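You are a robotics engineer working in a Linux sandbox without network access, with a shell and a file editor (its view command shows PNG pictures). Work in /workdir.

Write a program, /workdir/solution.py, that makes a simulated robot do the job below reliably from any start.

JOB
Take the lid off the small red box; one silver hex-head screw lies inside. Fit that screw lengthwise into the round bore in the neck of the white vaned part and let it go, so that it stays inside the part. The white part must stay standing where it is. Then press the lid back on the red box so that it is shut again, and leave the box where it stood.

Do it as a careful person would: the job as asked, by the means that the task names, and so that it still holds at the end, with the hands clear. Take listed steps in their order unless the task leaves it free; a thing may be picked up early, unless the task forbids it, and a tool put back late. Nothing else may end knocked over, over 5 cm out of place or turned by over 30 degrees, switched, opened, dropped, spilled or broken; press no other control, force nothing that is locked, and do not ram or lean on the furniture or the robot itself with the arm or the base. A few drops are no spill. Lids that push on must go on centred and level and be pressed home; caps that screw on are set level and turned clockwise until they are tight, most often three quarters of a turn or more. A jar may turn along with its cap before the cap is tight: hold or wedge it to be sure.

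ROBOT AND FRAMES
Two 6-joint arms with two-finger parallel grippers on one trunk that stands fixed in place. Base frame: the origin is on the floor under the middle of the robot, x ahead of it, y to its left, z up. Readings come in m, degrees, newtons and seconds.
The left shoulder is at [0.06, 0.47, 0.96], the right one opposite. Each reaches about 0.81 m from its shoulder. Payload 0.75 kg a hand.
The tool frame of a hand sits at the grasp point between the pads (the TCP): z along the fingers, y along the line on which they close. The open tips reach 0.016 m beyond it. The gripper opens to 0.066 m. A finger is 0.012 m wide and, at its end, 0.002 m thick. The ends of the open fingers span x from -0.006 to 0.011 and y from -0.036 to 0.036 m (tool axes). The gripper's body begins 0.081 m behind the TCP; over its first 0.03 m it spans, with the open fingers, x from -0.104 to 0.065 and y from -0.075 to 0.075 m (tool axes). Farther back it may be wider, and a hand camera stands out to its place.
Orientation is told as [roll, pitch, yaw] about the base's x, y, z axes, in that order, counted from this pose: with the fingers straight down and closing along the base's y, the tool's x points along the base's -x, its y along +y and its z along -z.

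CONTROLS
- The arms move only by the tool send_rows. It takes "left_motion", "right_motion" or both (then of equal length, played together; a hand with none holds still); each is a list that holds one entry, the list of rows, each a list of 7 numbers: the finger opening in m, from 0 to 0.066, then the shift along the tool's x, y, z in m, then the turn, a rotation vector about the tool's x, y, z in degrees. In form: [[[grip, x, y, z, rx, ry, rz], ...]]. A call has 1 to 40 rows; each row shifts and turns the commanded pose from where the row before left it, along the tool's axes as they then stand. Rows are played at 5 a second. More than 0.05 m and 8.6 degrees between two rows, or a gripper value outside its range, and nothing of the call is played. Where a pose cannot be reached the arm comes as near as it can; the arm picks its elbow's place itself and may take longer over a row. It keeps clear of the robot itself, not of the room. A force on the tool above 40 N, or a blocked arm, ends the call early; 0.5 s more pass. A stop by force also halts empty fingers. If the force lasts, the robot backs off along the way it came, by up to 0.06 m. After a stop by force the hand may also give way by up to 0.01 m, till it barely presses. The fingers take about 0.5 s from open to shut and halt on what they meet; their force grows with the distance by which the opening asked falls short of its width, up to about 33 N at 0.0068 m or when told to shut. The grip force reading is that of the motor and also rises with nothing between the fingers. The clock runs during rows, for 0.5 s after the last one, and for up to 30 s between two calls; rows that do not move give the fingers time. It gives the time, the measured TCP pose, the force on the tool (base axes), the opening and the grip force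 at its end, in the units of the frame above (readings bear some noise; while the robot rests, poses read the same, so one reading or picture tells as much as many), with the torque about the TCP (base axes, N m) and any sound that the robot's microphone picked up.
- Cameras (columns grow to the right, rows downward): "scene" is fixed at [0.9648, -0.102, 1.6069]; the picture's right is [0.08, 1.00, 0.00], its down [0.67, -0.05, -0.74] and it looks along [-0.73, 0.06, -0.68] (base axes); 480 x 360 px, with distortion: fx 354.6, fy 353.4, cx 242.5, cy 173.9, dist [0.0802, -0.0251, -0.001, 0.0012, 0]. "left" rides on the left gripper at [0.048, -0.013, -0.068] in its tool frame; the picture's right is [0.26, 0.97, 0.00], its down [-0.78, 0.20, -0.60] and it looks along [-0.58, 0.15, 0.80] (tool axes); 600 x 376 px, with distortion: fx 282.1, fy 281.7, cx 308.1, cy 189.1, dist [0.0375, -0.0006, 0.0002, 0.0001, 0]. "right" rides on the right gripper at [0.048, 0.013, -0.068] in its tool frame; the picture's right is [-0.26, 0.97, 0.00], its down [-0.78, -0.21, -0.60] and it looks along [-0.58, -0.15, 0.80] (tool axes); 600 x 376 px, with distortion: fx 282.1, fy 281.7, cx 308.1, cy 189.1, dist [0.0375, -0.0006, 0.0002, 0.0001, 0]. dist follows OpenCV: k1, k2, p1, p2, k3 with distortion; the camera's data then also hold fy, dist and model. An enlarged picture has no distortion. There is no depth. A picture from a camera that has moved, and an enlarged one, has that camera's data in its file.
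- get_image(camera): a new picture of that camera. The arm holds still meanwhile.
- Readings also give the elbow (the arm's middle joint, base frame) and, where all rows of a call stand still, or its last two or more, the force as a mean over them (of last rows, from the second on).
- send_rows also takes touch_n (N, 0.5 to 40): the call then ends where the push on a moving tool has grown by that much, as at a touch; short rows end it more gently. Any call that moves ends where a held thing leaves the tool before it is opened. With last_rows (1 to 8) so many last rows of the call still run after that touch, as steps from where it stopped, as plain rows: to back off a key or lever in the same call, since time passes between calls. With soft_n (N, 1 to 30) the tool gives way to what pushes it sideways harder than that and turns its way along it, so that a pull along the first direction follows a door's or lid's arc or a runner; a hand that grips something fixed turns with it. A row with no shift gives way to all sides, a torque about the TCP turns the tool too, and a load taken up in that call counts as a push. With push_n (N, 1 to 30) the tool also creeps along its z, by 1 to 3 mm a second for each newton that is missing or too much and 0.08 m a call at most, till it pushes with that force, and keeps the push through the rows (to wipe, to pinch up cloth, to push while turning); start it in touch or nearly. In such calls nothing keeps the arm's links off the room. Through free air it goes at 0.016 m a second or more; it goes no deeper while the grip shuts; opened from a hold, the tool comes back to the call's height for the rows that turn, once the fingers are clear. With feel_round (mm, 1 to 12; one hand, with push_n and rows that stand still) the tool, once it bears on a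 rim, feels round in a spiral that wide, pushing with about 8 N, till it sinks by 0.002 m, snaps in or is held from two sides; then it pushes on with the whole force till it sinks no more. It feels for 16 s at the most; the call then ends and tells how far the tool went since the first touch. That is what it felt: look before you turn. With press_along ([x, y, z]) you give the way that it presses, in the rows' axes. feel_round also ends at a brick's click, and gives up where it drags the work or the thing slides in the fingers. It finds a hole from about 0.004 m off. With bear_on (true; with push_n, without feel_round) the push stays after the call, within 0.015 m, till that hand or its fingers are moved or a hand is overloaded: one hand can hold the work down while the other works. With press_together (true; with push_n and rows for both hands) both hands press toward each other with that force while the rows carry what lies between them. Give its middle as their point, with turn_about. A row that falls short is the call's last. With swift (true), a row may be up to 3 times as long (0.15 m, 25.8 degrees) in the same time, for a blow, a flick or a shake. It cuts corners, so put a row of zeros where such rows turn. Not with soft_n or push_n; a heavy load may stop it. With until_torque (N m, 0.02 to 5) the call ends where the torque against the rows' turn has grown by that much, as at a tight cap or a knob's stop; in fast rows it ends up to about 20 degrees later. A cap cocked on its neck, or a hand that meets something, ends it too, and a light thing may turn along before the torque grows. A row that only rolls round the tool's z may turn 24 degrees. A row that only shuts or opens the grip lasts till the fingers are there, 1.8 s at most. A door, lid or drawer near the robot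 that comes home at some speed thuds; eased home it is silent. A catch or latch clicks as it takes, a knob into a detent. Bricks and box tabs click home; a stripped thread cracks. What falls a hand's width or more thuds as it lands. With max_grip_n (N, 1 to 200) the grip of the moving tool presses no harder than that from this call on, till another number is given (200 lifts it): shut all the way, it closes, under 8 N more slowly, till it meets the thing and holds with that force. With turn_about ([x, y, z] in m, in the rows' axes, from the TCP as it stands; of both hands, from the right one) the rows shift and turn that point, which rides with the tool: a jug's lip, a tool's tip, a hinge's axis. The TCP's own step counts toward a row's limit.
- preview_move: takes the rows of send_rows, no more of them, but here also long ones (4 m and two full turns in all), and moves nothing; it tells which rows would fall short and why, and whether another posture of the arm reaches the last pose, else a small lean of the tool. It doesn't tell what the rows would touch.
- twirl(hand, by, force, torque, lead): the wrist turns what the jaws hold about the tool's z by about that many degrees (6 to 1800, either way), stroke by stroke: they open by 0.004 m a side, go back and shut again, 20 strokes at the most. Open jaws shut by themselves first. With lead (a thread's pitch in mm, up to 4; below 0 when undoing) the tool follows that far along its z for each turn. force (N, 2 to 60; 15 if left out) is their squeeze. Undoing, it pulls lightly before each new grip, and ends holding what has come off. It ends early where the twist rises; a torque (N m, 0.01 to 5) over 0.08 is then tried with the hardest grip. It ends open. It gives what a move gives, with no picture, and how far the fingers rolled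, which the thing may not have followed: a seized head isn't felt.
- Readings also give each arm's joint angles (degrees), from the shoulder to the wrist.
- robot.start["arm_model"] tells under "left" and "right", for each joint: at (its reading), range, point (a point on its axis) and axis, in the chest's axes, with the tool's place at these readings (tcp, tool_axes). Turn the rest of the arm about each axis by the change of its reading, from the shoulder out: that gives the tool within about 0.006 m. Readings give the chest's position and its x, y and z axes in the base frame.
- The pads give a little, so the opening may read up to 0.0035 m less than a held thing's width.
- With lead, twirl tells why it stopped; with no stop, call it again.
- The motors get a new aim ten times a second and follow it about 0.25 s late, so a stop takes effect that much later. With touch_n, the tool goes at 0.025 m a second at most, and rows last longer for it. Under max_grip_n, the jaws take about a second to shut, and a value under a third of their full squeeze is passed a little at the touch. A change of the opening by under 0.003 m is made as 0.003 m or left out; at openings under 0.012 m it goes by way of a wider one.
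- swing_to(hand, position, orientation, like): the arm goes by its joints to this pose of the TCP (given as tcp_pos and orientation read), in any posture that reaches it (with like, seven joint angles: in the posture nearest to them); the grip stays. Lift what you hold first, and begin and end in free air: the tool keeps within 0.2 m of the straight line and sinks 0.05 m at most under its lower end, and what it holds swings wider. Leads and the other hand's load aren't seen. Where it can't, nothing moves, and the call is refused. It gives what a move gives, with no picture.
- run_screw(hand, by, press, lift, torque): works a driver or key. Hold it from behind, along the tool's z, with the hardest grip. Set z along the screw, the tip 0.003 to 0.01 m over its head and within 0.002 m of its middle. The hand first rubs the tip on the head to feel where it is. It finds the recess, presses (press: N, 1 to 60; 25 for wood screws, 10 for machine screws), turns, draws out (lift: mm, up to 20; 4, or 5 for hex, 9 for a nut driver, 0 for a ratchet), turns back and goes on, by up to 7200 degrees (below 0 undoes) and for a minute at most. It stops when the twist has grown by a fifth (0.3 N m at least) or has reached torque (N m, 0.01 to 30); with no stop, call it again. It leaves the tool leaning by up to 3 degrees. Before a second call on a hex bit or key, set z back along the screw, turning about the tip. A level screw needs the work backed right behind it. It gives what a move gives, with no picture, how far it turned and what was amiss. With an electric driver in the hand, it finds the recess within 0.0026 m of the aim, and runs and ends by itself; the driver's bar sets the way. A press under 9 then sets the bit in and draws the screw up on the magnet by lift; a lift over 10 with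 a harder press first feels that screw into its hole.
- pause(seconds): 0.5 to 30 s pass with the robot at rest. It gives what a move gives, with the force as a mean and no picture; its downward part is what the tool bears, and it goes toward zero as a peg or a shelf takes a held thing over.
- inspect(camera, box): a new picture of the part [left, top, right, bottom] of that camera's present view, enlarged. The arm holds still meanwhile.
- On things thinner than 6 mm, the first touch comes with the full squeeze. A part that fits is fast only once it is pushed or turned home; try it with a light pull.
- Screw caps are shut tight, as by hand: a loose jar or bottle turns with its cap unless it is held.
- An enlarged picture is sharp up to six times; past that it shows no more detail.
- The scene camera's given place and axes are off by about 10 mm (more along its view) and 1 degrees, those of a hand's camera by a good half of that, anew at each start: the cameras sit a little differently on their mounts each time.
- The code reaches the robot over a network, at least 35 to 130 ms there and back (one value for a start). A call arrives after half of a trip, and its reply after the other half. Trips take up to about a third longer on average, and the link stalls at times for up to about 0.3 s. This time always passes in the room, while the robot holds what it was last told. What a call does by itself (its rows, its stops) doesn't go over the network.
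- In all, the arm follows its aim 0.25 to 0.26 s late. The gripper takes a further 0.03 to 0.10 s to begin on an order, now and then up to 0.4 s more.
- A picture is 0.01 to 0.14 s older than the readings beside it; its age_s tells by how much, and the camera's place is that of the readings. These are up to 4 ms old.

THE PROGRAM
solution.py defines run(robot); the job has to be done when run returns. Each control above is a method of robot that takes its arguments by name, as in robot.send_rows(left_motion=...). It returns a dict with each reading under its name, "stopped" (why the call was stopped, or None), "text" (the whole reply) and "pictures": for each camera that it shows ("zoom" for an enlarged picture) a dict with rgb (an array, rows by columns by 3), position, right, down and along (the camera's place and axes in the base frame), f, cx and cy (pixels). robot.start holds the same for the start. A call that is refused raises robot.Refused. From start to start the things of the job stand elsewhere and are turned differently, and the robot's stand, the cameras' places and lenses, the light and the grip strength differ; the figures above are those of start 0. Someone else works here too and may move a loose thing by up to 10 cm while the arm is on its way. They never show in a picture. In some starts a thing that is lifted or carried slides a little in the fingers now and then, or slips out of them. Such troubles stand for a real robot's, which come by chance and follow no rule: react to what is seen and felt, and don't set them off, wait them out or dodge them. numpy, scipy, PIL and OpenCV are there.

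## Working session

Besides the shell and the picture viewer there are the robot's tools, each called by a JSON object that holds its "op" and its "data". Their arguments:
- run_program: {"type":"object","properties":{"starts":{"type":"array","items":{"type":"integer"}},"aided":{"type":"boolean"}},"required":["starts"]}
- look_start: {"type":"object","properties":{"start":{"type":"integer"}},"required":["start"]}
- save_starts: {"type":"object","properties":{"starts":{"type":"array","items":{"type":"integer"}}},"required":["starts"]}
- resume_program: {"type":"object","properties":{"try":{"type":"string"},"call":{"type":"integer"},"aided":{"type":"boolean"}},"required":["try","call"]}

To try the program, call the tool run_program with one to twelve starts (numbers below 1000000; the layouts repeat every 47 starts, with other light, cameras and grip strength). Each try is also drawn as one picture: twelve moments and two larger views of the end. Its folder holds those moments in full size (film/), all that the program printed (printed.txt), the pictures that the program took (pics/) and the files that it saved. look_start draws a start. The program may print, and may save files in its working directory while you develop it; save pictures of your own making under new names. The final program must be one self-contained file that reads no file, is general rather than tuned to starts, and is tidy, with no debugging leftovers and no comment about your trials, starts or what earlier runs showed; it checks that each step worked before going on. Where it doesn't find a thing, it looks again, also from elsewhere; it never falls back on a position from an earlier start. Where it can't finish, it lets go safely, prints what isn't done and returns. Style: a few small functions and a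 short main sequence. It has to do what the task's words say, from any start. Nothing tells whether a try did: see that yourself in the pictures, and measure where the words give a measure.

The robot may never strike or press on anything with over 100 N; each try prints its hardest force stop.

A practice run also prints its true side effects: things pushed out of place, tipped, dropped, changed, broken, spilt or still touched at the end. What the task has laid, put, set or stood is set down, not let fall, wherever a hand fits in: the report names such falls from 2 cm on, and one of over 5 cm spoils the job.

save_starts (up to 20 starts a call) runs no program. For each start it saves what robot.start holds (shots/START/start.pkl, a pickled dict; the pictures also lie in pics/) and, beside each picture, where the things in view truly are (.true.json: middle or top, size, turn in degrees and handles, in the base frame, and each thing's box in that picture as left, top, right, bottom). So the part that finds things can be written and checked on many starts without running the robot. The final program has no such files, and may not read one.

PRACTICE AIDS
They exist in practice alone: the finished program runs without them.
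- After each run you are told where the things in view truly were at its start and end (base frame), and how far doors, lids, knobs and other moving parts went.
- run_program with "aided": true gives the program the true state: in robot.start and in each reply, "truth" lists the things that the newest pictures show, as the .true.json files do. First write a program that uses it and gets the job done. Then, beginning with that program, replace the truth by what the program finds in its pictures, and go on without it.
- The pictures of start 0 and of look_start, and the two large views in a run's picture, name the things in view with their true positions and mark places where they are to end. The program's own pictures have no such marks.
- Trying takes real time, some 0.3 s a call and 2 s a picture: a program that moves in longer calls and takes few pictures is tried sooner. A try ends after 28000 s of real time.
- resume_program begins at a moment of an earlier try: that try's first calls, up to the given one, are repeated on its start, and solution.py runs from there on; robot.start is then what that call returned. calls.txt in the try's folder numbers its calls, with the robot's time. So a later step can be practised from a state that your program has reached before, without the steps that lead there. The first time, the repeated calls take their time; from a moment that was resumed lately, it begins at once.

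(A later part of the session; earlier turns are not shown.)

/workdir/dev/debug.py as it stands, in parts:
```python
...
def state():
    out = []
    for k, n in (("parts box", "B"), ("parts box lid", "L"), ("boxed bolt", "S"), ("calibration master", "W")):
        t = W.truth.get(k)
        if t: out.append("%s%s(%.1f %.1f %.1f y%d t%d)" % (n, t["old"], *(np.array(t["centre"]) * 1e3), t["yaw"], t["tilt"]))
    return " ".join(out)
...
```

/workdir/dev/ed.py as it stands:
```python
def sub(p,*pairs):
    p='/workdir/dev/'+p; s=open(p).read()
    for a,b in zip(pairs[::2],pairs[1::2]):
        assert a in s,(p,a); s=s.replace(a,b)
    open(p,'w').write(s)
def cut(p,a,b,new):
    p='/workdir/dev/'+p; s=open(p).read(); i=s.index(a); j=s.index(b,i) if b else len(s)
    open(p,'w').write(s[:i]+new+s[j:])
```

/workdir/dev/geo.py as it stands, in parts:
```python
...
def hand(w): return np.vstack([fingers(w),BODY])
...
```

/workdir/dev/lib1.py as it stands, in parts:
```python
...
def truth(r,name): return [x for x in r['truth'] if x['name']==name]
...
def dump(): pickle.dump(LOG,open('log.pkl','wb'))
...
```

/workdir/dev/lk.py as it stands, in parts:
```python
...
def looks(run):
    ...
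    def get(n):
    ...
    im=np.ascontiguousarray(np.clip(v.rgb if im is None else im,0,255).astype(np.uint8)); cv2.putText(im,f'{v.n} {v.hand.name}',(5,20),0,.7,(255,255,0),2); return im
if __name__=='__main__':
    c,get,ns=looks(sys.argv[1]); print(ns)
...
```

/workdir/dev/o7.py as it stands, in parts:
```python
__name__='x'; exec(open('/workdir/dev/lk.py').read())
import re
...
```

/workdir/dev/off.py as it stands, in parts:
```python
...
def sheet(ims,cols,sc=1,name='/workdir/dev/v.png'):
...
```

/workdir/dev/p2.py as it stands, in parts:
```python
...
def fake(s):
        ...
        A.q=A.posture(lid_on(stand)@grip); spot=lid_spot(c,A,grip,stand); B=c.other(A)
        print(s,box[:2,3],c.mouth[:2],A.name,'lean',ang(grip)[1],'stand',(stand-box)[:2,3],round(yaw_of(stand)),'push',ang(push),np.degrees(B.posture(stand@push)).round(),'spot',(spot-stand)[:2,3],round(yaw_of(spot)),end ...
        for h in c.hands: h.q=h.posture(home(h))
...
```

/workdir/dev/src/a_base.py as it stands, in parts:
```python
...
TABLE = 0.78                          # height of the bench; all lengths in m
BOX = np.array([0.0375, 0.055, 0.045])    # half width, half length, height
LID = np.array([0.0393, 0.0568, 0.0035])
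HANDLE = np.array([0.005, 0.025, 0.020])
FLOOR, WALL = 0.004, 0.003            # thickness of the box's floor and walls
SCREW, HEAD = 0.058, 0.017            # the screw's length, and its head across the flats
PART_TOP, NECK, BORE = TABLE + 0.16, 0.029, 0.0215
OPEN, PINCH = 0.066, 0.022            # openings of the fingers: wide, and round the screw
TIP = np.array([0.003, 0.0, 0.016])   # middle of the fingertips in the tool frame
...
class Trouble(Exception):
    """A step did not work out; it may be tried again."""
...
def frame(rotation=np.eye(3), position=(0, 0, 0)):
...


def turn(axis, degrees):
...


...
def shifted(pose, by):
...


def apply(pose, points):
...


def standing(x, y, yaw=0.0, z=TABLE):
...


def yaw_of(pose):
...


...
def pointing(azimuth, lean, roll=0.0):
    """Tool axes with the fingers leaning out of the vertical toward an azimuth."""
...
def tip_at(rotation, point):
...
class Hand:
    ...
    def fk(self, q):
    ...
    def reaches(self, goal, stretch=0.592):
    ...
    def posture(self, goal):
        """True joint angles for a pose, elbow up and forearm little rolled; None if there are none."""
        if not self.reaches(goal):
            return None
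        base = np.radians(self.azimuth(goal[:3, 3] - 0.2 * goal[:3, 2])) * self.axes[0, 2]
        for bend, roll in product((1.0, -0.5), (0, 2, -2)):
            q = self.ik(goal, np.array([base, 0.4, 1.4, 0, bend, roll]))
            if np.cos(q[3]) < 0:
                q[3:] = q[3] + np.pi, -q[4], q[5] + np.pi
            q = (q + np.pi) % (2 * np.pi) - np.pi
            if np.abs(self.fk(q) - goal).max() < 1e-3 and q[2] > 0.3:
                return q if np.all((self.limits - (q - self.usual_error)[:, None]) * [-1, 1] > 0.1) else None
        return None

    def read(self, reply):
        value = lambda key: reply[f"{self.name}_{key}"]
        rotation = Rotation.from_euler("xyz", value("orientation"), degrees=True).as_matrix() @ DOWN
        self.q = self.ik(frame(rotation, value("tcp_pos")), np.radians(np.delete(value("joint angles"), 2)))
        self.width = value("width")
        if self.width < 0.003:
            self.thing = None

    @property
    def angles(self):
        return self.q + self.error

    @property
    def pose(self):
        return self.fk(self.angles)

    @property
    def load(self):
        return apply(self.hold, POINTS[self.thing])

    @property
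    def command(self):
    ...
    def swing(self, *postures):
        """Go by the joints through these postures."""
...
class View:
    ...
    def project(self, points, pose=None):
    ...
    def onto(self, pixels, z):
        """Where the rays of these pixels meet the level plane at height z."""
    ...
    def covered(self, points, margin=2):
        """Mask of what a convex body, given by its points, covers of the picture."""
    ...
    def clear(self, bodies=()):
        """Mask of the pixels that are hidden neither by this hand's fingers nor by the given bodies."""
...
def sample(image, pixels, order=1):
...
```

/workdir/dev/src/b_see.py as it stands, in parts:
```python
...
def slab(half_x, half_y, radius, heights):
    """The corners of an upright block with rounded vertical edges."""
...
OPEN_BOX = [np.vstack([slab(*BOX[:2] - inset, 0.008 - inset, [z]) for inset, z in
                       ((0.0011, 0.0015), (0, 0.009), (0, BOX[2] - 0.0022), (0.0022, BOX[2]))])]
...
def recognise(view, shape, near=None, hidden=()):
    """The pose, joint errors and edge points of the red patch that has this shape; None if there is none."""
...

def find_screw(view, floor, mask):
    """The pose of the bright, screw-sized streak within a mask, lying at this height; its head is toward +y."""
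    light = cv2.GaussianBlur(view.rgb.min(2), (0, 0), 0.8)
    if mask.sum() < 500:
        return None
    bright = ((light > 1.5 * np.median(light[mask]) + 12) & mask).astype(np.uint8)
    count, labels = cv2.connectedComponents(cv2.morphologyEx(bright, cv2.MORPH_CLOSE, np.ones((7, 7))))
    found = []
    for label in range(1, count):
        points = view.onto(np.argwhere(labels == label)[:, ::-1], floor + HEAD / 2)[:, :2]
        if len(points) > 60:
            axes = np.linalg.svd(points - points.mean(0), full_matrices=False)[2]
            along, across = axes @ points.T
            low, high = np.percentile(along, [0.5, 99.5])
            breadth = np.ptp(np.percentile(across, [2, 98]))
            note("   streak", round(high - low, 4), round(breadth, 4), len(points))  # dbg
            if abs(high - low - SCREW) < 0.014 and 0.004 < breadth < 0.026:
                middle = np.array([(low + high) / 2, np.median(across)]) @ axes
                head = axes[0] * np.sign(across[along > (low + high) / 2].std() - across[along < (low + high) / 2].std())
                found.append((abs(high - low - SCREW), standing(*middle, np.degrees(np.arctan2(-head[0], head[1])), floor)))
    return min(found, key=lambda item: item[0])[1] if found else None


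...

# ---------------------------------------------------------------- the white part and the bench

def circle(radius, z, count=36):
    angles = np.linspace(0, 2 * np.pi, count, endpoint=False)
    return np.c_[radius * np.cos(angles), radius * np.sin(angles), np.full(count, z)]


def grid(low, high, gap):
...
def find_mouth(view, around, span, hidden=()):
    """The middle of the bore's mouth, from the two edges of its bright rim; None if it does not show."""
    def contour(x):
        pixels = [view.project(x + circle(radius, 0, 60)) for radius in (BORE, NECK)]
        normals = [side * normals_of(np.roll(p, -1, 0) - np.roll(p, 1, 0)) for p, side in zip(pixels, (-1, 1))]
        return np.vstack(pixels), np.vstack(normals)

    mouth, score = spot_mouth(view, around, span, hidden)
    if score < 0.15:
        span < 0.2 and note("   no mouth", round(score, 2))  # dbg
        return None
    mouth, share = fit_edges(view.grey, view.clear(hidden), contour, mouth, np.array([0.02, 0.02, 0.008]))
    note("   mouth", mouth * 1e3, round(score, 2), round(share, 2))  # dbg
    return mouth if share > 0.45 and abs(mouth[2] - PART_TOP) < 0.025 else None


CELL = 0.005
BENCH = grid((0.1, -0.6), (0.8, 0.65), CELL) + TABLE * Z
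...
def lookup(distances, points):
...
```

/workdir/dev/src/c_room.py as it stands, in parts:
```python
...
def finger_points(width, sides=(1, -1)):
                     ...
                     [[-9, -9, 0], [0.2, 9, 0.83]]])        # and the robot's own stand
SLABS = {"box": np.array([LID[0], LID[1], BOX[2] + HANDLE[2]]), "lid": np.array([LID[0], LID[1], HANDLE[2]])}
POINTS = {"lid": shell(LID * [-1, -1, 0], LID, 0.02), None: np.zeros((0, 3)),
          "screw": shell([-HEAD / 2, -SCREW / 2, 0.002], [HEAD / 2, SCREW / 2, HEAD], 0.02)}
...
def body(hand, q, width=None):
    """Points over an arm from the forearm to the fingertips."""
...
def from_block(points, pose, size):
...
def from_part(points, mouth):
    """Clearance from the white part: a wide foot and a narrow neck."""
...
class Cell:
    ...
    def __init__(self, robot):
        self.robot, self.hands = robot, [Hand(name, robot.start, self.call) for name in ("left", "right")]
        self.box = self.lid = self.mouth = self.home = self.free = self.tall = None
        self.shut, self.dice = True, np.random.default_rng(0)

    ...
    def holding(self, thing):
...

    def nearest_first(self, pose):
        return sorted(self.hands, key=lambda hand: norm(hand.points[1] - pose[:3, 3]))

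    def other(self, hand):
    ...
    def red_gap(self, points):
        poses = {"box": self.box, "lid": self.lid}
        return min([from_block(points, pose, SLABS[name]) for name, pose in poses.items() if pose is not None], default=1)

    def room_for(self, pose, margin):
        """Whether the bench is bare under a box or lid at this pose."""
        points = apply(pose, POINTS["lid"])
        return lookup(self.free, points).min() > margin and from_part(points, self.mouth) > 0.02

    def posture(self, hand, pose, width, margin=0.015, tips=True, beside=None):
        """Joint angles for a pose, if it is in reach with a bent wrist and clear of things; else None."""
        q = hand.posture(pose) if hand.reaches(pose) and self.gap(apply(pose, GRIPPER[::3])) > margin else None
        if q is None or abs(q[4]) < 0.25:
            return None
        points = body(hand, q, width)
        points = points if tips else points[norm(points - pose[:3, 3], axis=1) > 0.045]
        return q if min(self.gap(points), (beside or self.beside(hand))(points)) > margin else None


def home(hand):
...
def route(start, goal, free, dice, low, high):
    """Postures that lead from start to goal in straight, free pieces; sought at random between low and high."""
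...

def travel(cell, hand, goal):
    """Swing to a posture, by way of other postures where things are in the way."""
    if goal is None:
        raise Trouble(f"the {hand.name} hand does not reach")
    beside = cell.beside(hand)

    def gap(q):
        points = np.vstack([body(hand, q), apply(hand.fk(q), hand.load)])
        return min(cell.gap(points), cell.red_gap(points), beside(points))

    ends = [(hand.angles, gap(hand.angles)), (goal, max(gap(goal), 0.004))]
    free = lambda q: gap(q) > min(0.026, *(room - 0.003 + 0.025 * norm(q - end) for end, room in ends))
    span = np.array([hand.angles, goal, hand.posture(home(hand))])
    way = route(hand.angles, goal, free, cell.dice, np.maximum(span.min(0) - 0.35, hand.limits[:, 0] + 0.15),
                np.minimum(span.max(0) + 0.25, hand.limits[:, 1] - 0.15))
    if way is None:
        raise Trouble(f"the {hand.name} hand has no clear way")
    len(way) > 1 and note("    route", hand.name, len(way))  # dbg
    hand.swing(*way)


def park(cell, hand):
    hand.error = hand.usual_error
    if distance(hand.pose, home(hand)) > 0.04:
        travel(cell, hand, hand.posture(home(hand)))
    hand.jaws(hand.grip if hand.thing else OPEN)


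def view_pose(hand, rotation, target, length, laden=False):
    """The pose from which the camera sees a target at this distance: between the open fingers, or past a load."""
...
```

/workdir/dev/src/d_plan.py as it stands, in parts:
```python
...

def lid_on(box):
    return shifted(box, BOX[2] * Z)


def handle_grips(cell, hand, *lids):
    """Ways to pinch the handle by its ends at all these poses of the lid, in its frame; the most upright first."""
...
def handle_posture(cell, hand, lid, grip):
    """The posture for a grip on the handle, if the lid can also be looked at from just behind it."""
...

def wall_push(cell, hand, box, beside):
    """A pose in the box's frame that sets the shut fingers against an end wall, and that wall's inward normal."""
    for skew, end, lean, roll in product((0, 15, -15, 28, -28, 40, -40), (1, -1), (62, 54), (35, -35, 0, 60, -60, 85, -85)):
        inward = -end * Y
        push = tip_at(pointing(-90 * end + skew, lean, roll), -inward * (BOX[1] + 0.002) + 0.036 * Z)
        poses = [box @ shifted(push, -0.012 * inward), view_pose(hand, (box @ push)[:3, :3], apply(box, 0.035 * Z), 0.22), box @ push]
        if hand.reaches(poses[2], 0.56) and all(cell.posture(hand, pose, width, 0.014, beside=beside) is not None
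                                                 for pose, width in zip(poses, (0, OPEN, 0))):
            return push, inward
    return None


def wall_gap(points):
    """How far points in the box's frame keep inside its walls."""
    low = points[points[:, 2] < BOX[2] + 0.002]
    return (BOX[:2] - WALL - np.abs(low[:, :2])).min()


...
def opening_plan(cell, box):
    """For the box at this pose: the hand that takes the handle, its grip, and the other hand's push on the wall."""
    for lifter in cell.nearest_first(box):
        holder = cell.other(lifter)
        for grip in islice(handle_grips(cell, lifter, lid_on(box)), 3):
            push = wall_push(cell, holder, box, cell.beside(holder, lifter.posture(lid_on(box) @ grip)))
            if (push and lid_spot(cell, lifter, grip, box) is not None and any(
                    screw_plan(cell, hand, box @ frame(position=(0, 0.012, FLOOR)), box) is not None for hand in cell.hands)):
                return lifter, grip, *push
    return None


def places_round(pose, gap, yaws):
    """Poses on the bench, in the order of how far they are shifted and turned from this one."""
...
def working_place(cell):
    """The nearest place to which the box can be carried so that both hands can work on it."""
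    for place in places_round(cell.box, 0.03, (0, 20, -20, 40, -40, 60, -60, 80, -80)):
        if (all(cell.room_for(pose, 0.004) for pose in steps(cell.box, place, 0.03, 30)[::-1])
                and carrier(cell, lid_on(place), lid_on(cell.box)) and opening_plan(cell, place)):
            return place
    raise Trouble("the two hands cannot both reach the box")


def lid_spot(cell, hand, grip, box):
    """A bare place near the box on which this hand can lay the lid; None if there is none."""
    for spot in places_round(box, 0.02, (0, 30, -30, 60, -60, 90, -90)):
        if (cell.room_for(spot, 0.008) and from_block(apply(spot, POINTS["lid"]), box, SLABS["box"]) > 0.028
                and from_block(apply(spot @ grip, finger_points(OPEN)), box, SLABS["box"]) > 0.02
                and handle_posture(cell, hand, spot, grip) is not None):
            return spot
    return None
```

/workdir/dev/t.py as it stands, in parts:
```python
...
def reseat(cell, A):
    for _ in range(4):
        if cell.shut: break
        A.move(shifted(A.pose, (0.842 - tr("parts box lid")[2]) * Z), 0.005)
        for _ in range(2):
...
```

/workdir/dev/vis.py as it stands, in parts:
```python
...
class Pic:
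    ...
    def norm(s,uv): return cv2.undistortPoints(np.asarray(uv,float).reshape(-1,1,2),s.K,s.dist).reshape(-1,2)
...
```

View /workdir/dev/v.png

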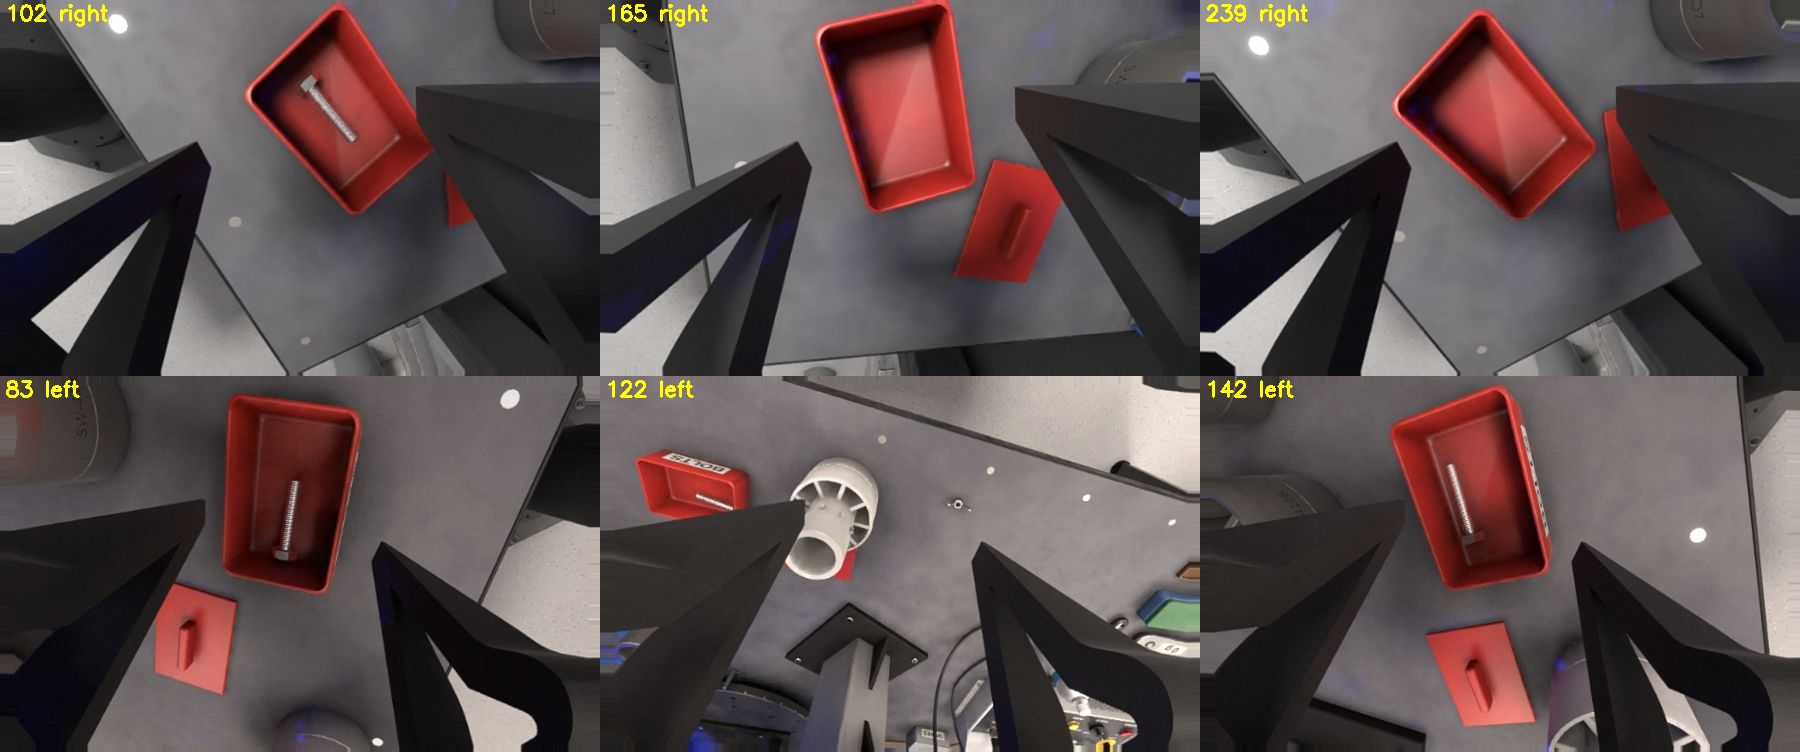

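```bash
cd /workdir && ls runs/*/looks.pkl | wc -l && cat > /tmp/b.py <<'E'
exec(open('/workdir/dev/lk.py').read().split("if __name__")[0])
def note(*a): pass
import os
data=[]
for f in sorted(glob.glob('/workdir/runs/*/looks.pkl')):
    run=f.split('/')[-2]
    try: c,get,ns=looks(run)
    except Exception as e: continue
    for n in ns:
        v=get(n); T=v.truth
        B,L,S=T.get('parts box'),T.get('parts box lid'),T.get('boxed bolt')
        if not B or not L or B['old'] or v.width<0.06: continue
        if norm(np.subtract(B['centre'],L['centre'])[:2])<0.08: continue
        box=standing(*B['centre'][:2],B['yaw']+90)
        found=recognise(v,OPEN_BOX,box)
        if not found: continue
        data.append((run,n,found[0],found[1],box))
print(len(data)); pickle.dump(data,open('/tmp/open.pkl','wb'))
E
python3 /tmp/b.py; python3 -c "
import pickle
st,P=pickle.load(open('runs/095_start0/looks.pkl','rb')); print(P[20]['truth']['boxed bolt'])"
```

```text
21
81
{'name': 'boxed bolt', 'centre': [0.433, 0.098, 0.793], 'size': [0.058, 0.02, 0.017], 'yaw': -90.0, 'tilt': 0, 'foot_top_z': [0.784, 0.801], 'old': ''}
```

```bash
cd /workdir && cp -r dev/src dev/src_bak3 && python3 - <<'E'
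exec(open('/workdir/dev/ed.py').read())
cut('src/b_see.py','def find_screw','# ---------------------------------------------------------------- the white part','''def head_sign(view, screw):
    """How much more the ground beside a streak is disturbed at its +y end than at its -y end."""
    tint = np.log(cv2.GaussianBlur(view.rgb, (0, 0), 0.7) + 12)

    def disturbance(end):
        flanks = np.array(list(product((-0.008, -0.0065, 0.0065, 0.008), end * np.arange(0.008, 0.036, 0.001), [HEAD / 2])))
        colours = np.dstack([sample(tint[..., c], view.project(apply(screw, flanks))).reshape(4, -1) for c in range(3)])
        return norm(colours[:, 13:] - colours[:, :8].mean(1, keepdims=True), axis=2).mean()

    return disturbance(1) - disturbance(-1)


def find_screw(view, floor, mask):
    """The pose of the bright, screw-sized streak within a mask, lying at this height; its head is toward +y."""
    light = cv2.GaussianBlur(view.rgb.min(2), (0, 0), 0.8)
    ground = cv2.morphologyEx(cv2.GaussianBlur(light, (0, 0), 1.5), cv2.MORPH_OPEN, np.ones((17, 17)))
    bright = ((light > 1.25 * ground + 22) & mask).astype(np.uint8)
    count, labels = cv2.connectedComponents(cv2.morphologyEx(bright, cv2.MORPH_CLOSE, np.ones((4, 4))))
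    found = []
    for pixels in (np.argwhere(labels == label)[:, ::-1] for label in np.flatnonzero(np.bincount(labels.ravel()) > 80)[1:]):
        points = view.onto(pixels, floor + HEAD / 2)[:, :2]
        axes = np.linalg.svd(points - points.mean(0), full_matrices=False)[2]
        along, across = axes @ points.T
        (low, high), breadth = np.percentile(along, [0.5, 99.5]), np.ptp(np.percentile(across, [10, 90]))
        note("   streak", round(high - low, 4), round(breadth, 4), len(points))  # dbg
        if 0.042 < high - low < 0.068 and 0.0025 < breadth < 0.012:
            yaw = np.degrees(np.arctan2(-axes[0, 0], axes[0, 1]))
            at = lambda middle, yaw: standing(*np.array([middle, np.median(across)]) @ axes, yaw, floor)
            sign = head_sign(view, at((low + high) / 2, yaw))
            screw = at(low + SCREW / 2, yaw) if sign > 0 else at(high - SCREW / 2, yaw + 180)
            note("   head", round(sign, 2))  # dbg
            if sample(mask, view.project(apply(screw, [[0, y, HEAD / 2] for y in (-0.031, 0.026)])), 0).all():
                found.append((light[pixels[:, 1], pixels[:, 0]].sum(), screw))
    return max(found, key=lambda item: item[0])[1] if found else None


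''')
E
cat > /tmp/c.py <<'E'
exec(open('/workdir/dev/lk.py').read().split("if __name__")[0])
LOG=[]
def note(*a): LOG.append(a)
data=pickle.load(open('/tmp/open.pkl','rb')); cache_={}; ims=[]
for run,n,pose,err,box in data:
    if run not in cache_: cache_[run]=looks(run)
    v=cache_[run][1](n); v.hand.error=err; S=v.truth.get('boxed bolt'); LOG.clear()
    inside = [v.covered(apply(pose, slab(*BOX[:2] - WALL, 0.003, heights)), 0) for heights in ([BOX[2]], [FLOOR, HEAD])]
    m=inside[0]&inside[1]&v.clear(); s=find_screw(v,TABLE+FLOOR,m)
    t=None
    if S and S['centre'][2]<.8: t=inv(box)@standing(*S['centre'][:2],S['yaw']+90)
    fl=pose if abs(yaw_of(inv(box)@pose))<90 else pose@frame(turn(Z,180))
    vis=t is not None and sample(m,v.project(apply(fl@t,[[0,y,.012] for y in (-.03,.03)])),0).all()
    if s is None and not vis: continue
    r=None if s is None else inv(fl)@s
    print(run,n,'vis' if vis else '---', 'NONE' if r is None else ('FALSE' if t is None else ((r-t)[:2,3].round(4)*1e3,round(yaw_of(inv(t)@r)))), [a[1:] for a in LOG if a[1]>.035 or a[0].endswith('head')])
E
python3 /tmp/c.py | sed 's/np.float64//g; s/array//' | cut -c1-170
```

```text
092_start1 89 vis (([0.4, 1.7]), -2) [((0.0594), (0.0052), 725), (np.float32(0.66),)]
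092_start1 91 vis (([0.2, 1.2]), -1) [((0.0639), (0.0051), 654), (np.float32(0.82),)]
095_start0 83 vis (([-0. ,  0.1]), -1) [((0.0588), (0.005), 660), (np.float32(0.57),)]
095_start0 90 vis (([0.1, 0.4]), 1) [((0.0606), (0.0043), 697), (np.float32(0.95),)]
095_start0 110 vis (([-4.3,  0.8]), -5) [((0.0575), (0.0044), 535), (np.float32(0.33),)]
095_start0 112 vis (([-3.1,  0.4]), -4) [((0.0502), (0.0046), 511), (np.float32(-0.51),)]
095_start0 118 vis (([-0.7,  1.5]), -6) [((0.0555), (0.0102), 222), (np.float32(0.79),)]
095_start0 125 --- (([-2.5, -0.2]), -8) [((0.0563), (0.0053), 923), (np.float32(-2.1),)]
095_start0 142 vis (([-3.2,  1.4]), -8) [((0.0566), (0.0048), 609), (np.float32(0.16),)]
095_start0 145 vis (([-1.7, -4.3]), 172) [((0.053), (0.0076), 808), (np.float32(0.2),)]
095_start2 81 vis (([-1.1,  1.2]), 1) [((0.0401), (0.0011), 92), ((0.053), (0.0044), 493), (np.float32(0.16),)]
095_start2 83 vis (([1.1, 1.2]), -3) [((0.0562), (0.0053), 690), (np.float32(-0.56),)]
095_start2 88 vis (([1., 1.]), 0) [((0.0555), (0.0047), 874), (np.float32(-0.57),)]
095_start3 102 vis (([0.7, 0.2]), -1) [((0.0548), (0.005), 695), (np.float32(-0.59),)]
095_start3 109 vis (([0.2, 1.9]), 0) [((0.0588), (0.0046), 724), (np.float32(1.32),)]
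095_start4 217 vis (([ 0.3, -0.6]), -2) [((0.0555), (0.0054), 717), (np.float32(-0.14),)]
095_start5 89 vis (([-0.3,  1.1]), -1) [((0.0576), (0.0054), 673), (np.float32(0.01),)]
095_start5 94 vis (([1., 0.]), -2) [((0.0563), (0.0053), 1006), (np.float32(-0.64),)]
095_start6 85 vis (([ 0.9, -0.6]), -2) [((0.0567), (0.0052), 781), (np.float32(-0.8),)]
095_start6 89 vis (([ 0.5, -4.5]), 179) [((0.0544), (0.0054), 268), (np.float32(0.02),)]
095_start6 91 --- (([ 0.8, -0.8]), 2) [((0.0556), (0.0042), 894), (np.float32(-2.22),)]
095_start6 109 vis (([0.8, 1.6]), -2) [((0.0559), (0.0044), 630), (np.float32(-0.25),)]
095_start6 111 vis (([0.6, 1.3]), -1) [((0.0533), (0.0046), 229), (np.float32(-0.06),)]
095_start6 113 vis (([0.2, 1. ]), -2) [((0.0542), (0.0047), 749), (np.float32(-0.1),)]
```

```bash
cd /workdir && cat >> /tmp/c.py <<'E'
    if t is not None and r is not None:
        s2=s if abs(yaw_of(inv(t)@r))<90 else s@frame(turn(Z,180))
        g=grid((-.02,-.045),(.02,.045),.0003)+HEAD/2*Z
        px=v.project(apply(s2,g)).astype(np.float32)
        im=cv2.remap(v.rgb,px[...,0],px[...,1],cv2.INTER_CUBIC); im=np.ascontiguousarray(np.clip(im,0,255).astype(np.uint8)); cv2.putText(im,f'{run[-1]} {n}',(2,12),0,.45,(255,255,0),1); ims.append(im)
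sheet(ims,6,1)
E
python3 /tmp/c.py >/dev/null
```

```text
(no output)
```

View /workdir/dev/v.png

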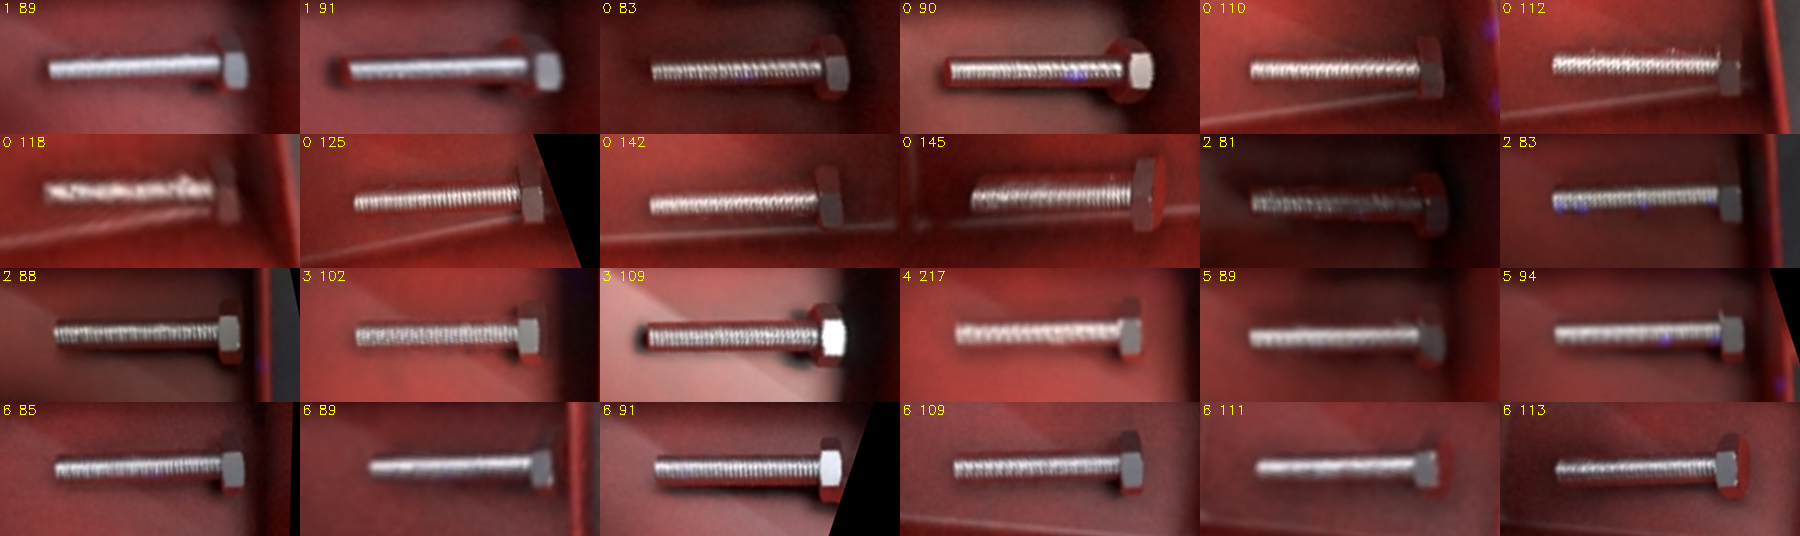

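```bash
cd /workdir && python3 - <<'E'
exec(open('/workdir/dev/ed.py').read())
cut('src/b_see.py','def head_sign','def find_screw','''def head_sign(view, screw):
    """How much broader a streak is at its +y end than at its -y end."""
    tint = np.log(view.rgb + 12)
    tint -= 0.8 * tint.mean(2, keepdims=True)

    def bulge(end):
        flanks = list(product((-0.0045, -0.0035, 0.0035, 0.0045, -0.011, -0.01, 0.01, 0.011), end * np.arange(0.017, 0.035, 0.001), [0.011]))
        near, far = np.stack([sample(tint[..., c], view.project(apply(screw, flanks))) for c in range(3)], 1).reshape(2, 4, -1, 3)
        return np.convolve(norm(near - far, axis=2).mean(0), np.ones(5) / 5, "valid").max()

    return bulge(1) - bulge(-1)


''')
sub('src/b_see.py','at(low + SCREW / 2, yaw) if sign > 0 else at(high - SCREW / 2, yaw + 180)','at(low + 0.028, yaw) if sign > 0 else at(high - 0.028, yaw + 180)')
E
python3 /tmp/c.py | sed 's/np.float64//g; s/array//; s/np.float32//' | cut -c1-170
```

```text
092_start1 89 vis (([0.3, 0.7]), -2) [((0.0594), (0.0052), 725), ((0.33),)]
092_start1 91 vis (([0.1, 0.2]), -1) [((0.0639), (0.0051), 654), ((0.73),)]
095_start0 83 vis (([-0.1, -0.9]), -1) [((0.0588), (0.005), 660), ((0.48),)]
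095_start0 90 vis (([ 0.1, -0.6]), 1) [((0.0606), (0.0043), 697), ((0.76),)]
095_start0 110 vis (([-4.4, -0.1]), -5) [((0.0575), (0.0044), 535), ((0.28),)]
095_start0 112 vis (([-3.2, -0.6]), -4) [((0.0502), (0.0046), 511), ((-0.05),)]
095_start0 118 vis (([-0.9,  0. ]), 174) [((0.0555), (0.0102), 222), ((-0.22),)]
095_start0 125 --- (([-2.7, -1.2]), -8) [((0.0563), (0.0053), 923), ((-0.41),)]
095_start0 142 vis (([-3.3,  0.4]), -8) [((0.0566), (0.0048), 609), ((0.36),)]
095_start0 145 vis (([-1.6, -3.3]), 172) [((0.053), (0.0076), 808), ((0.22),)]
095_start2 81 vis (([-1.1,  0.2]), 1) [((0.0401), (0.0011), 92), ((0.053), (0.0044), 493), ((0.27),)]
095_start2 83 vis (([1. , 0.2]), -3) [((0.0562), (0.0053), 690), ((-0.19),)]
095_start2 88 vis (([1., 0.]), 0) [((0.0555), (0.0047), 874), ((-0.33),)]
095_start3 102 vis (([ 0.7, -0.8]), -1) [((0.0548), (0.005), 695), ((-0.43),)]
095_start3 109 vis (([0.2, 0.9]), 0) [((0.0588), (0.0046), 724), ((0.24),)]
095_start4 217 vis (([ 0.3, -1.6]), -2) [((0.0555), (0.0054), 717), ((-0.26),)]
095_start5 89 vis (([-0.4,  0.1]), -1) [((0.0576), (0.0054), 673), ((0.26),)]
095_start5 94 vis (([ 0.9, -1. ]), -2) [((0.0563), (0.0053), 1006), ((-0.19),)]
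095_start6 85 vis (([ 0.9, -1.6]), -2) [((0.0567), (0.0052), 781), ((-0.27),)]
095_start6 89 vis (([ 0.5, -1.9]), -1) [((0.0544), (0.0054), 268), ((-0.15),)]
095_start6 91 --- (([ 0.8, -1.8]), 2) [((0.0556), (0.0042), 894), ((-0.55),)]
095_start6 109 vis (([0.9, 0.6]), -2) [((0.0559), (0.0044), 630), ((-0.3),)]
095_start6 111 vis (([0.7, 0.3]), -1) [((0.0533), (0.0046), 229), ((-0.22),)]
095_start6 113 vis (([0.3, 0. ]), -2) [((0.0542), (0.0047), 749), ((-0.3),)]
```

```bash
cd /workdir && python3 - <<'E'
exec(open('/workdir/dev/ed.py').read())
sub('src/a_base.py','OPEN, PINCH = 0.066, 0.022            # openings of the fingers: wide, and round the screw','OPEN, PINCH, PRY = 0.066, 0.022, 0.026    # openings of the fingers: wide, round the screw, and for prying')
sub('src/b_see.py','''def circle(radius''','''def circle(radius''','share > 0.45 and','share > 0.36 and',
'''CELL = 0.005''','''def clutter_in_mouth(view, mouth):
    """The points within the bore's mouth at which a view shows sharp edges; an empty mouth shows next to none."""
    points = grid((-BORE, -BORE), (BORE, BORE), 0.001).reshape(-1, 3)
    points = mouth + points[norm(points, axis=1) < BORE - 0.004]
    pixels, edges = view.project(points), np.hypot(*np.gradient(np.log(view.grey + 20)))
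    note("   clutter", [int(((sample(edges, pixels) > t) & (sample(view.clear(), pixels, 0) > 0)).sum()) for t in (0.03, 0.05, 0.08, 0.12)])  # dbg
    return points[(sample(edges, pixels) > 0.08) & (sample(view.clear(), pixels, 0) > 0)]


CELL = 0.005''')
sub('src/c_room.py',
'''SLABS = {"box": np.array([LID[0], LID[1], BOX[2] + HANDLE[2]]), "lid": np.array([LID[0], LID[1], HANDLE[2]])}
''','''LID_BLOCK = np.array([LID[0], LID[1], HANDLE[2]])
''',
'''        self.shut, self.dice = True, np.random.default_rng(0)''','''        self.shut, self.fitted, self.caution, self.dice = True, False, 1, np.random.default_rng(0)''',
'''    def nearest_first''','''    @property
    def covered(self):
        """Whether the lid is on the box, be it shut or loose."""
        return self.shut or (self.lid is None and self.holding("lid") is None)

    def nearest_first''',
'''        poses = {"box": self.box, "lid": self.lid}
        return min([from_block(points, pose, SLABS[name]) for name, pose in poses.items() if pose is not None], default=1)
''','''        blocks = (self.box, LID_BLOCK + BOX[2] * Z if self.covered else BOX), (self.lid, LID_BLOCK)
        return min([from_block(points, pose, size) for pose, size in blocks if pose is not None], default=1)
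''',
'''    def room_for(self, pose, margin):
        """Whether the bench is bare under a box or lid at this pose."""
        points = apply(pose, POINTS["lid"])
        return lookup(self.free, points).min() > margin and from_part(points, self.mouth) > 0.02
''','''    def room_for(self, pose, margin, part_margin=0.02):
        """Whether the bench is bare under a box or lid at this pose."""
        points = apply(pose, POINTS["lid"])
        return lookup(self.free, points).min() > margin and from_part(points, self.mouth) > part_margin
''',
'''        q = hand.posture(pose) if hand.reaches(pose) and''','''        margin *= self.caution
        q = hand.posture(pose) if hand.reaches(pose) and''')
cut('src/c_room.py','def travel','def park','''def way_to(cell, hand, goal):
    """The postures by which a hand gets to a posture without meeting anything; None if there are none."""
    if goal is None:
        return None
    beside = cell.beside(hand)

    def gap(q):
        points = np.vstack([body(hand, q), apply(hand.fk(q), hand.load)])
        return min(cell.gap(points), cell.red_gap(points), beside(points))

    ends = [(hand.angles, gap(hand.angles)), (goal, max(gap(goal), 0.004))]
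    free = lambda q: gap(q) > min(0.026, *(room - 0.003 + 0.025 * norm(q - end) for end, room in ends))
    span = np.array([hand.angles, goal, hand.posture(home(hand))])
    return route(hand.angles, goal, free, cell.dice, np.maximum(span.min(0) - 0.35, hand.limits[:, 0] + 0.15),
                 np.minimum(span.max(0) + 0.25, hand.limits[:, 1] - 0.15))


def travel(cell, hand, pose):
    way = way_to(cell, hand, hand.posture(pose))
    if way is None:
        raise Trouble(f"the {hand.name} hand has no clear way")
    len(way) > 1 and note("    route", hand.name, len(way))  # dbg
    hand.swing(*way)


''')
sub('src/c_room.py','travel(cell, hand, hand.posture(home(hand)))','travel(cell, hand, home(hand))')

sub('src/d_plan.py','''def lid_on(box)''','''def planned(cell, plan, complaint):
    """What plan() finds, if need be with narrower margins."""
    for cell.caution in (1, 0.6, 0.3):
        found = plan()
        if found is not None:
            cell.caution < 1 and note("    caution", cell.caution, complaint)  # dbg
            return found
    cell.caution = 1
    raise Trouble(complaint)


def lid_on(box)''')
cut('src/d_plan.py','def wall_push','def wall_gap','''def wall_push(cell, hand, box, beside):
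    """A pose in the box's frame that sets the lower fingertip on an end wall under the lid, and the wall's inward normal."""
    for (lean, roll), skew, end, side in product(((70, 90), (66, 68), (62, 45)), (0, 15, -15, 28, -28), (1, -1), (1, -1)):
        rotation, inward = pointing(-90 * end + skew, lean, side * roll), -end * Y
        lower_finger = -np.sign(rotation[2, 1]) * PRY / 2 * rotation[:, 1]
        push = tip_at(rotation, -inward * (BOX[1] + 0.003) + 0.04 * Z - lower_finger)
        poses = [box @ shifted(push, -0.012 * inward), view_pose(hand, (box @ push)[:3, :3], apply(box, 0.035 * Z), 0.22), box @ push]
        if hand.reaches(poses[2], 0.56) and all(cell.posture(hand, pose, width, 0.014, beside=beside) is not None
                                                 for pose, width in zip(poses, (PRY, OPEN, PRY))):
            return push, inward
    return None


''')
sub('src/d_plan.py','''    raise Trouble("the two hands cannot both reach the box")
''','''    return None
''','lid_spot(cell, lifter, grip, box)','bare_spot(cell, lifter, grip, box)')
cut('src/d_plan.py','def lid_spot','','''def bare_spot(cell, hand, grip, box):
    """A place near the box, and well off the white part, on which this hand can lay what it holds."""
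    for part_margin in (0.13, 0.07, 0.02):
        for spot in places_round(box, 0.02, (0, 30, -30, 60, -60, 90, -90)):
            points = apply(spot, POINTS["lid"])
            if (cell.room_for(spot, 0.008, part_margin) and from_block(points, box, BOX) > 0.03
                    and (cell.lid is None or from_block(points, cell.lid, LID_BLOCK) > 0.01)
                    and from_block(apply(spot @ grip, finger_points(OPEN)), box, BOX) > 0.022
                    and handle_posture(cell, hand, spot, grip) is not None):
                return spot
    return None
''')
sub('p2.py','lid_spot','bare_spot',"'push',ang(push),","'push',ang(push),round(np.degrees(np.arccos(abs(push[2,0])/np.sqrt(1-push[2,2]**2)*.9999))),")
E
bash dev/pall.sh
```

```text
Traceback (most recent call last):
 File "/workdir/dev/p2.py", line 22, in <module>
 box=c.box; stand=box if opening_plan(c,box) else working_place(c); A,grip,push,inw=opening_plan(c,stand); c.box=stand
 ~~~~~~~~~~~~^^^^^^^^^
 File "/workdir/dev/src/d_plan.py", line 114, in opening_plan
 for lifter in cell.nearest_first(box):
 ~~~~~~~~~~~~~~~~~~^^^^^
 File "/workdir/dev/src/c_room.py", line 93, in nearest_first
 return sorted(self.hands, key=lambda hand: norm(hand.points[1] - pose[:3, 3]))
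 File "/workdir/dev/src/c_room.py", line 93, in <lambda>
 return sorted(self.hands, key=lambda hand: norm(hand.points[1] - pose[:3, 3]))
 ~~~~^^^^^^^
TypeError: 'NoneType' object is not subscriptable
Traceback (most recent call last):
 File "/workdir/dev/p2.py", line 22, in <module>
 box=c.box; stand=box if opening_plan(c,box) else working_place(c); A,grip,push,inw=opening_plan(c,stand); c.box=stand
 ~~~~~~~~~~~~^^^^^^^^^
 File "/workdir/dev/src/d_plan.py", line 114, in opening_plan
 for lifter in cell.nearest_first(box):
 ~~~~~~~~~~~~~~~~~~^^^^^
 File "/workdir/dev/src/c_room.py", line 93, in nearest_first
 return sorted(self.hands, key=lambda hand: norm(hand.points[1] - pose[:3, 3]))
 File "/workdir/dev/src/c_room.py", line 93, in <lambda>
 return sorted(self.hands, key=lambda hand: norm(hand.points[1] - pose[:3, 3]))
 ~~~~^^^^^^^
TypeError: 'NoneType' object is not subscriptable
```

```bash
cd /workdir && cat > /tmp/d.py <<'E'
exec(open('/workdir/dev/p2.py').read().split("if __name__")[0])
for s in (0,4):
    c=fake(s); box=c.box; lifter=c.nearest_first(box)[0]; holder=c.other(lifter)
    grip=next(handle_grips(c,lifter,lid_on(box))); beside=c.beside(holder,lifter.posture(lid_on(box)@grip))
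    print(s,lifter.name,box[:2,3])
    for (lean, roll), skew, end, side in product(((70, 90), (74,90),(66, 68), (62, 45)), (0, 15, -15), (1, -1), (1, -1)):
        rotation, inward = pointing(-90 * end + skew, lean, side * roll), -end * Y
        lower_finger = -np.sign(rotation[2, 1]) * PRY / 2 * rotation[:, 1]
        push = tip_at(rotation, -inward * (BOX[1] + 0.003) + 0.04 * Z - lower_finger)
        poses = [box @ shifted(push, -0.012 * inward), view_pose(holder, (box @ push)[:3, :3], apply(box, 0.035 * Z), 0.22), box @ push]
        out=[]
        for p,w in zip(poses,(PRY,OPEN,PRY)):
            q=holder.posture(p)
            out.append(None if q is None else (round(q[4],2),round(c.gap(body(holder,q,w))*1e3),round(min(beside(body(holder,q,w)),1)*1e3)))
        if any(out): print(lean,side*roll,skew,end,holder.reaches(poses[2],.56),out)
E
python3 /tmp/d.py | sed 's/np.float64//g'
```

```text
0 left [0.43 0.07]
70 90 0 -1 True [((-0.89), 15, 10), ((-0.94), 45, 34), ((-0.87), 15, 0)]
70 -90 0 -1 True [((-0.89), 21, 10), ((-0.96), 35, 34), ((-0.87), 21, -1)]
70 90 15 -1 True [((1.11), 0, 11), ((1.17), 7, 36), ((1.09), 0, 0)]
70 -90 15 -1 True [((1.1), 21, 11), ((1.22), 0, 30), ((1.09), 21, 0)]
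70 90 -15 -1 True [((-0.73), 21, 10), ((-0.79), 45, 33), ((-0.71), 21, 1)]
70 -90 -15 -1 True [((-0.73), 21, 9), ((-0.79), 45, 36), ((-0.7), 21, 0)]
74 90 0 -1 True [((-0.95), 14, 12), ((-1.02), 29, 40), ((-0.94), 14, 1)]
74 -90 0 -1 True [((-0.95), 13, 11), ((-1.03), 29, 40), ((-0.93), 13, 1)]
74 90 15 -1 True [((1.15), 0, 12), ((1.22), 5, 45), ((1.14), 0, 2)]
74 -90 15 -1 True [((1.15), 13, 13), ((1.26), 0, 36), ((1.13), 13, 2)]
74 90 -15 -1 True [((-0.82), 14, 11), ((-0.91), 29, 39), ((-0.8), 14, 2)]
74 -90 -15 -1 True [((-0.82), 13, 11), ((-0.9), 29, 45), ((-0.8), 13, 1)]
66 68 0 -1 True [((-0.82), 20, 8), ((-0.88), 46, 36), ((-0.81), 20, -2)]
66 -68 0 -1 True [((-0.83), 27, 10), ((-0.91), 30, 35), ((-0.81), 27, 0)]
66 68 15 -1 True [((1.06), 0, 9), ((1.13), 5, 40), ((1.05), 0, -1)]
66 68 -15 -1 True [((-0.64), 27, 8), ((-0.7), 46, 40), ((-0.62), 27, -2)]
66 -68 -15 -1 True [((-0.64), 27, 10), ((-0.71), 46, 41), ((-0.62), 27, 0)]
62 45 0 -1 True [((-0.77), 35, 11), ((-0.82), 54, 43), ((-0.75), 35, 2)]
62 -45 0 -1 True [((-0.78), 35, 10), ((0.86), 40, 41), ((-0.76), 35, 0)]
62 45 15 -1 True [((1.01), 18, 15), ((1.1), 13, 48), ((1.0), 20, 6)]
62 -45 15 -1 True [((1.03), 27, 6), ((1.15), 0, 43), ((1.02), 30, -3)]
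62 45 -15 -1 True [((-0.56), 35, 7), ((-0.61), 54, 47), ((-0.54), 35, -2)]
62 -45 -15 -1 True [((-0.57), 35, 14), ((-0.63), 54, 48), ((-0.54), 35, 4)]
4 right [ 0.43 -0.06]
70 90 0 1 True [((-0.9), -6, 10), ((-0.98), -24, 34), ((-0.88), -5, 0)]
70 -90 0 1 True [((-0.9), -17, 10), ((-0.95), 6, 35), ((-0.88), -15, 0)]
70 90 15 1 True [((-0.74), 21, 9), ((-0.81), 21, 37), ((-0.72), 21, 0)]
70 -90 15 1 True [((-0.75), 18, 10), ((-0.81), 28, 34), ((-0.72), 21, 1)]
70 90 -15 1 True [((1.11), -29, 11), ((1.23), -17, 30), ((1.1), -17, 0)]
70 -90 -15 1 True [((1.12), -26, 11), ((1.18), -28, 36), ((1.1), -18, 0)]
74 90 0 1 True [((-0.97), -6, 11), ((-1.04), -24, 41), ((-0.95), -6, 1)]
74 -90 0 1 True [((-0.97), -17, 12), ((-1.04), 2, 41), ((-0.95), -17, 1)]
74 90 15 1 True [((-0.84), 13, 11), ((-0.91), 13, 45), ((-0.81), 13, 1)]
74 -90 15 1 True [((-0.84), 11, 12), ((-0.93), 18, 40), ((-0.81), 13, 2)]
74 90 -15 1 True [((1.16), -30, 13), ((1.27), -21, 36), ((1.15), -28, 2)]
74 -90 -15 1 True [((1.16), -28, 12), ((1.23), -27, 45), ((1.15), -27, 2)]
66 68 0 1 True [((-0.84), -7, 10), ((-0.92), -29, 36), ((-0.82), 0, 0)]
66 -68 0 1 True [((-0.84), -19, 9), ((-0.89), 5, 37), ((-0.82), -10, -2)]
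66 68 15 1 True [((-0.66), 27, 10), ((-0.73), 20, 41), ((-0.63), 27, 0)]
66 -68 15 1 True [((-0.66), 27, 8), ((-0.72), 30, 40), ((-0.63), 27, -2)]
66 -68 -15 1 True [((1.07), -25, 9), ((1.14), -26, 41), ((1.06), -13, -1)]
62 45 0 1 True [((-0.79), -5, 10), ((0.87), -17, 41), ((-0.77), 0, 0)]
62 -45 0 1 True [((-0.78), -1, 11), ((-0.84), 7, 43), ((-0.76), 7, 2)]
62 45 15 1 True [((-0.58), 29, 14), ((-0.65), 32, 48), ((-0.56), 33, 5)]
62 -45 15 1 True [((-0.57), 35, 7), ((-0.63), 52, 48), ((-0.55), 35, -2)]
62 45 -15 1 True [((1.04), -19, 6), ((1.16), -9, 43), ((1.03), -7, -3)]
62 -45 -15 1 True [((1.02), -25, 15), ((1.11), -28, 48), ((1.01), -14, 6)]
```

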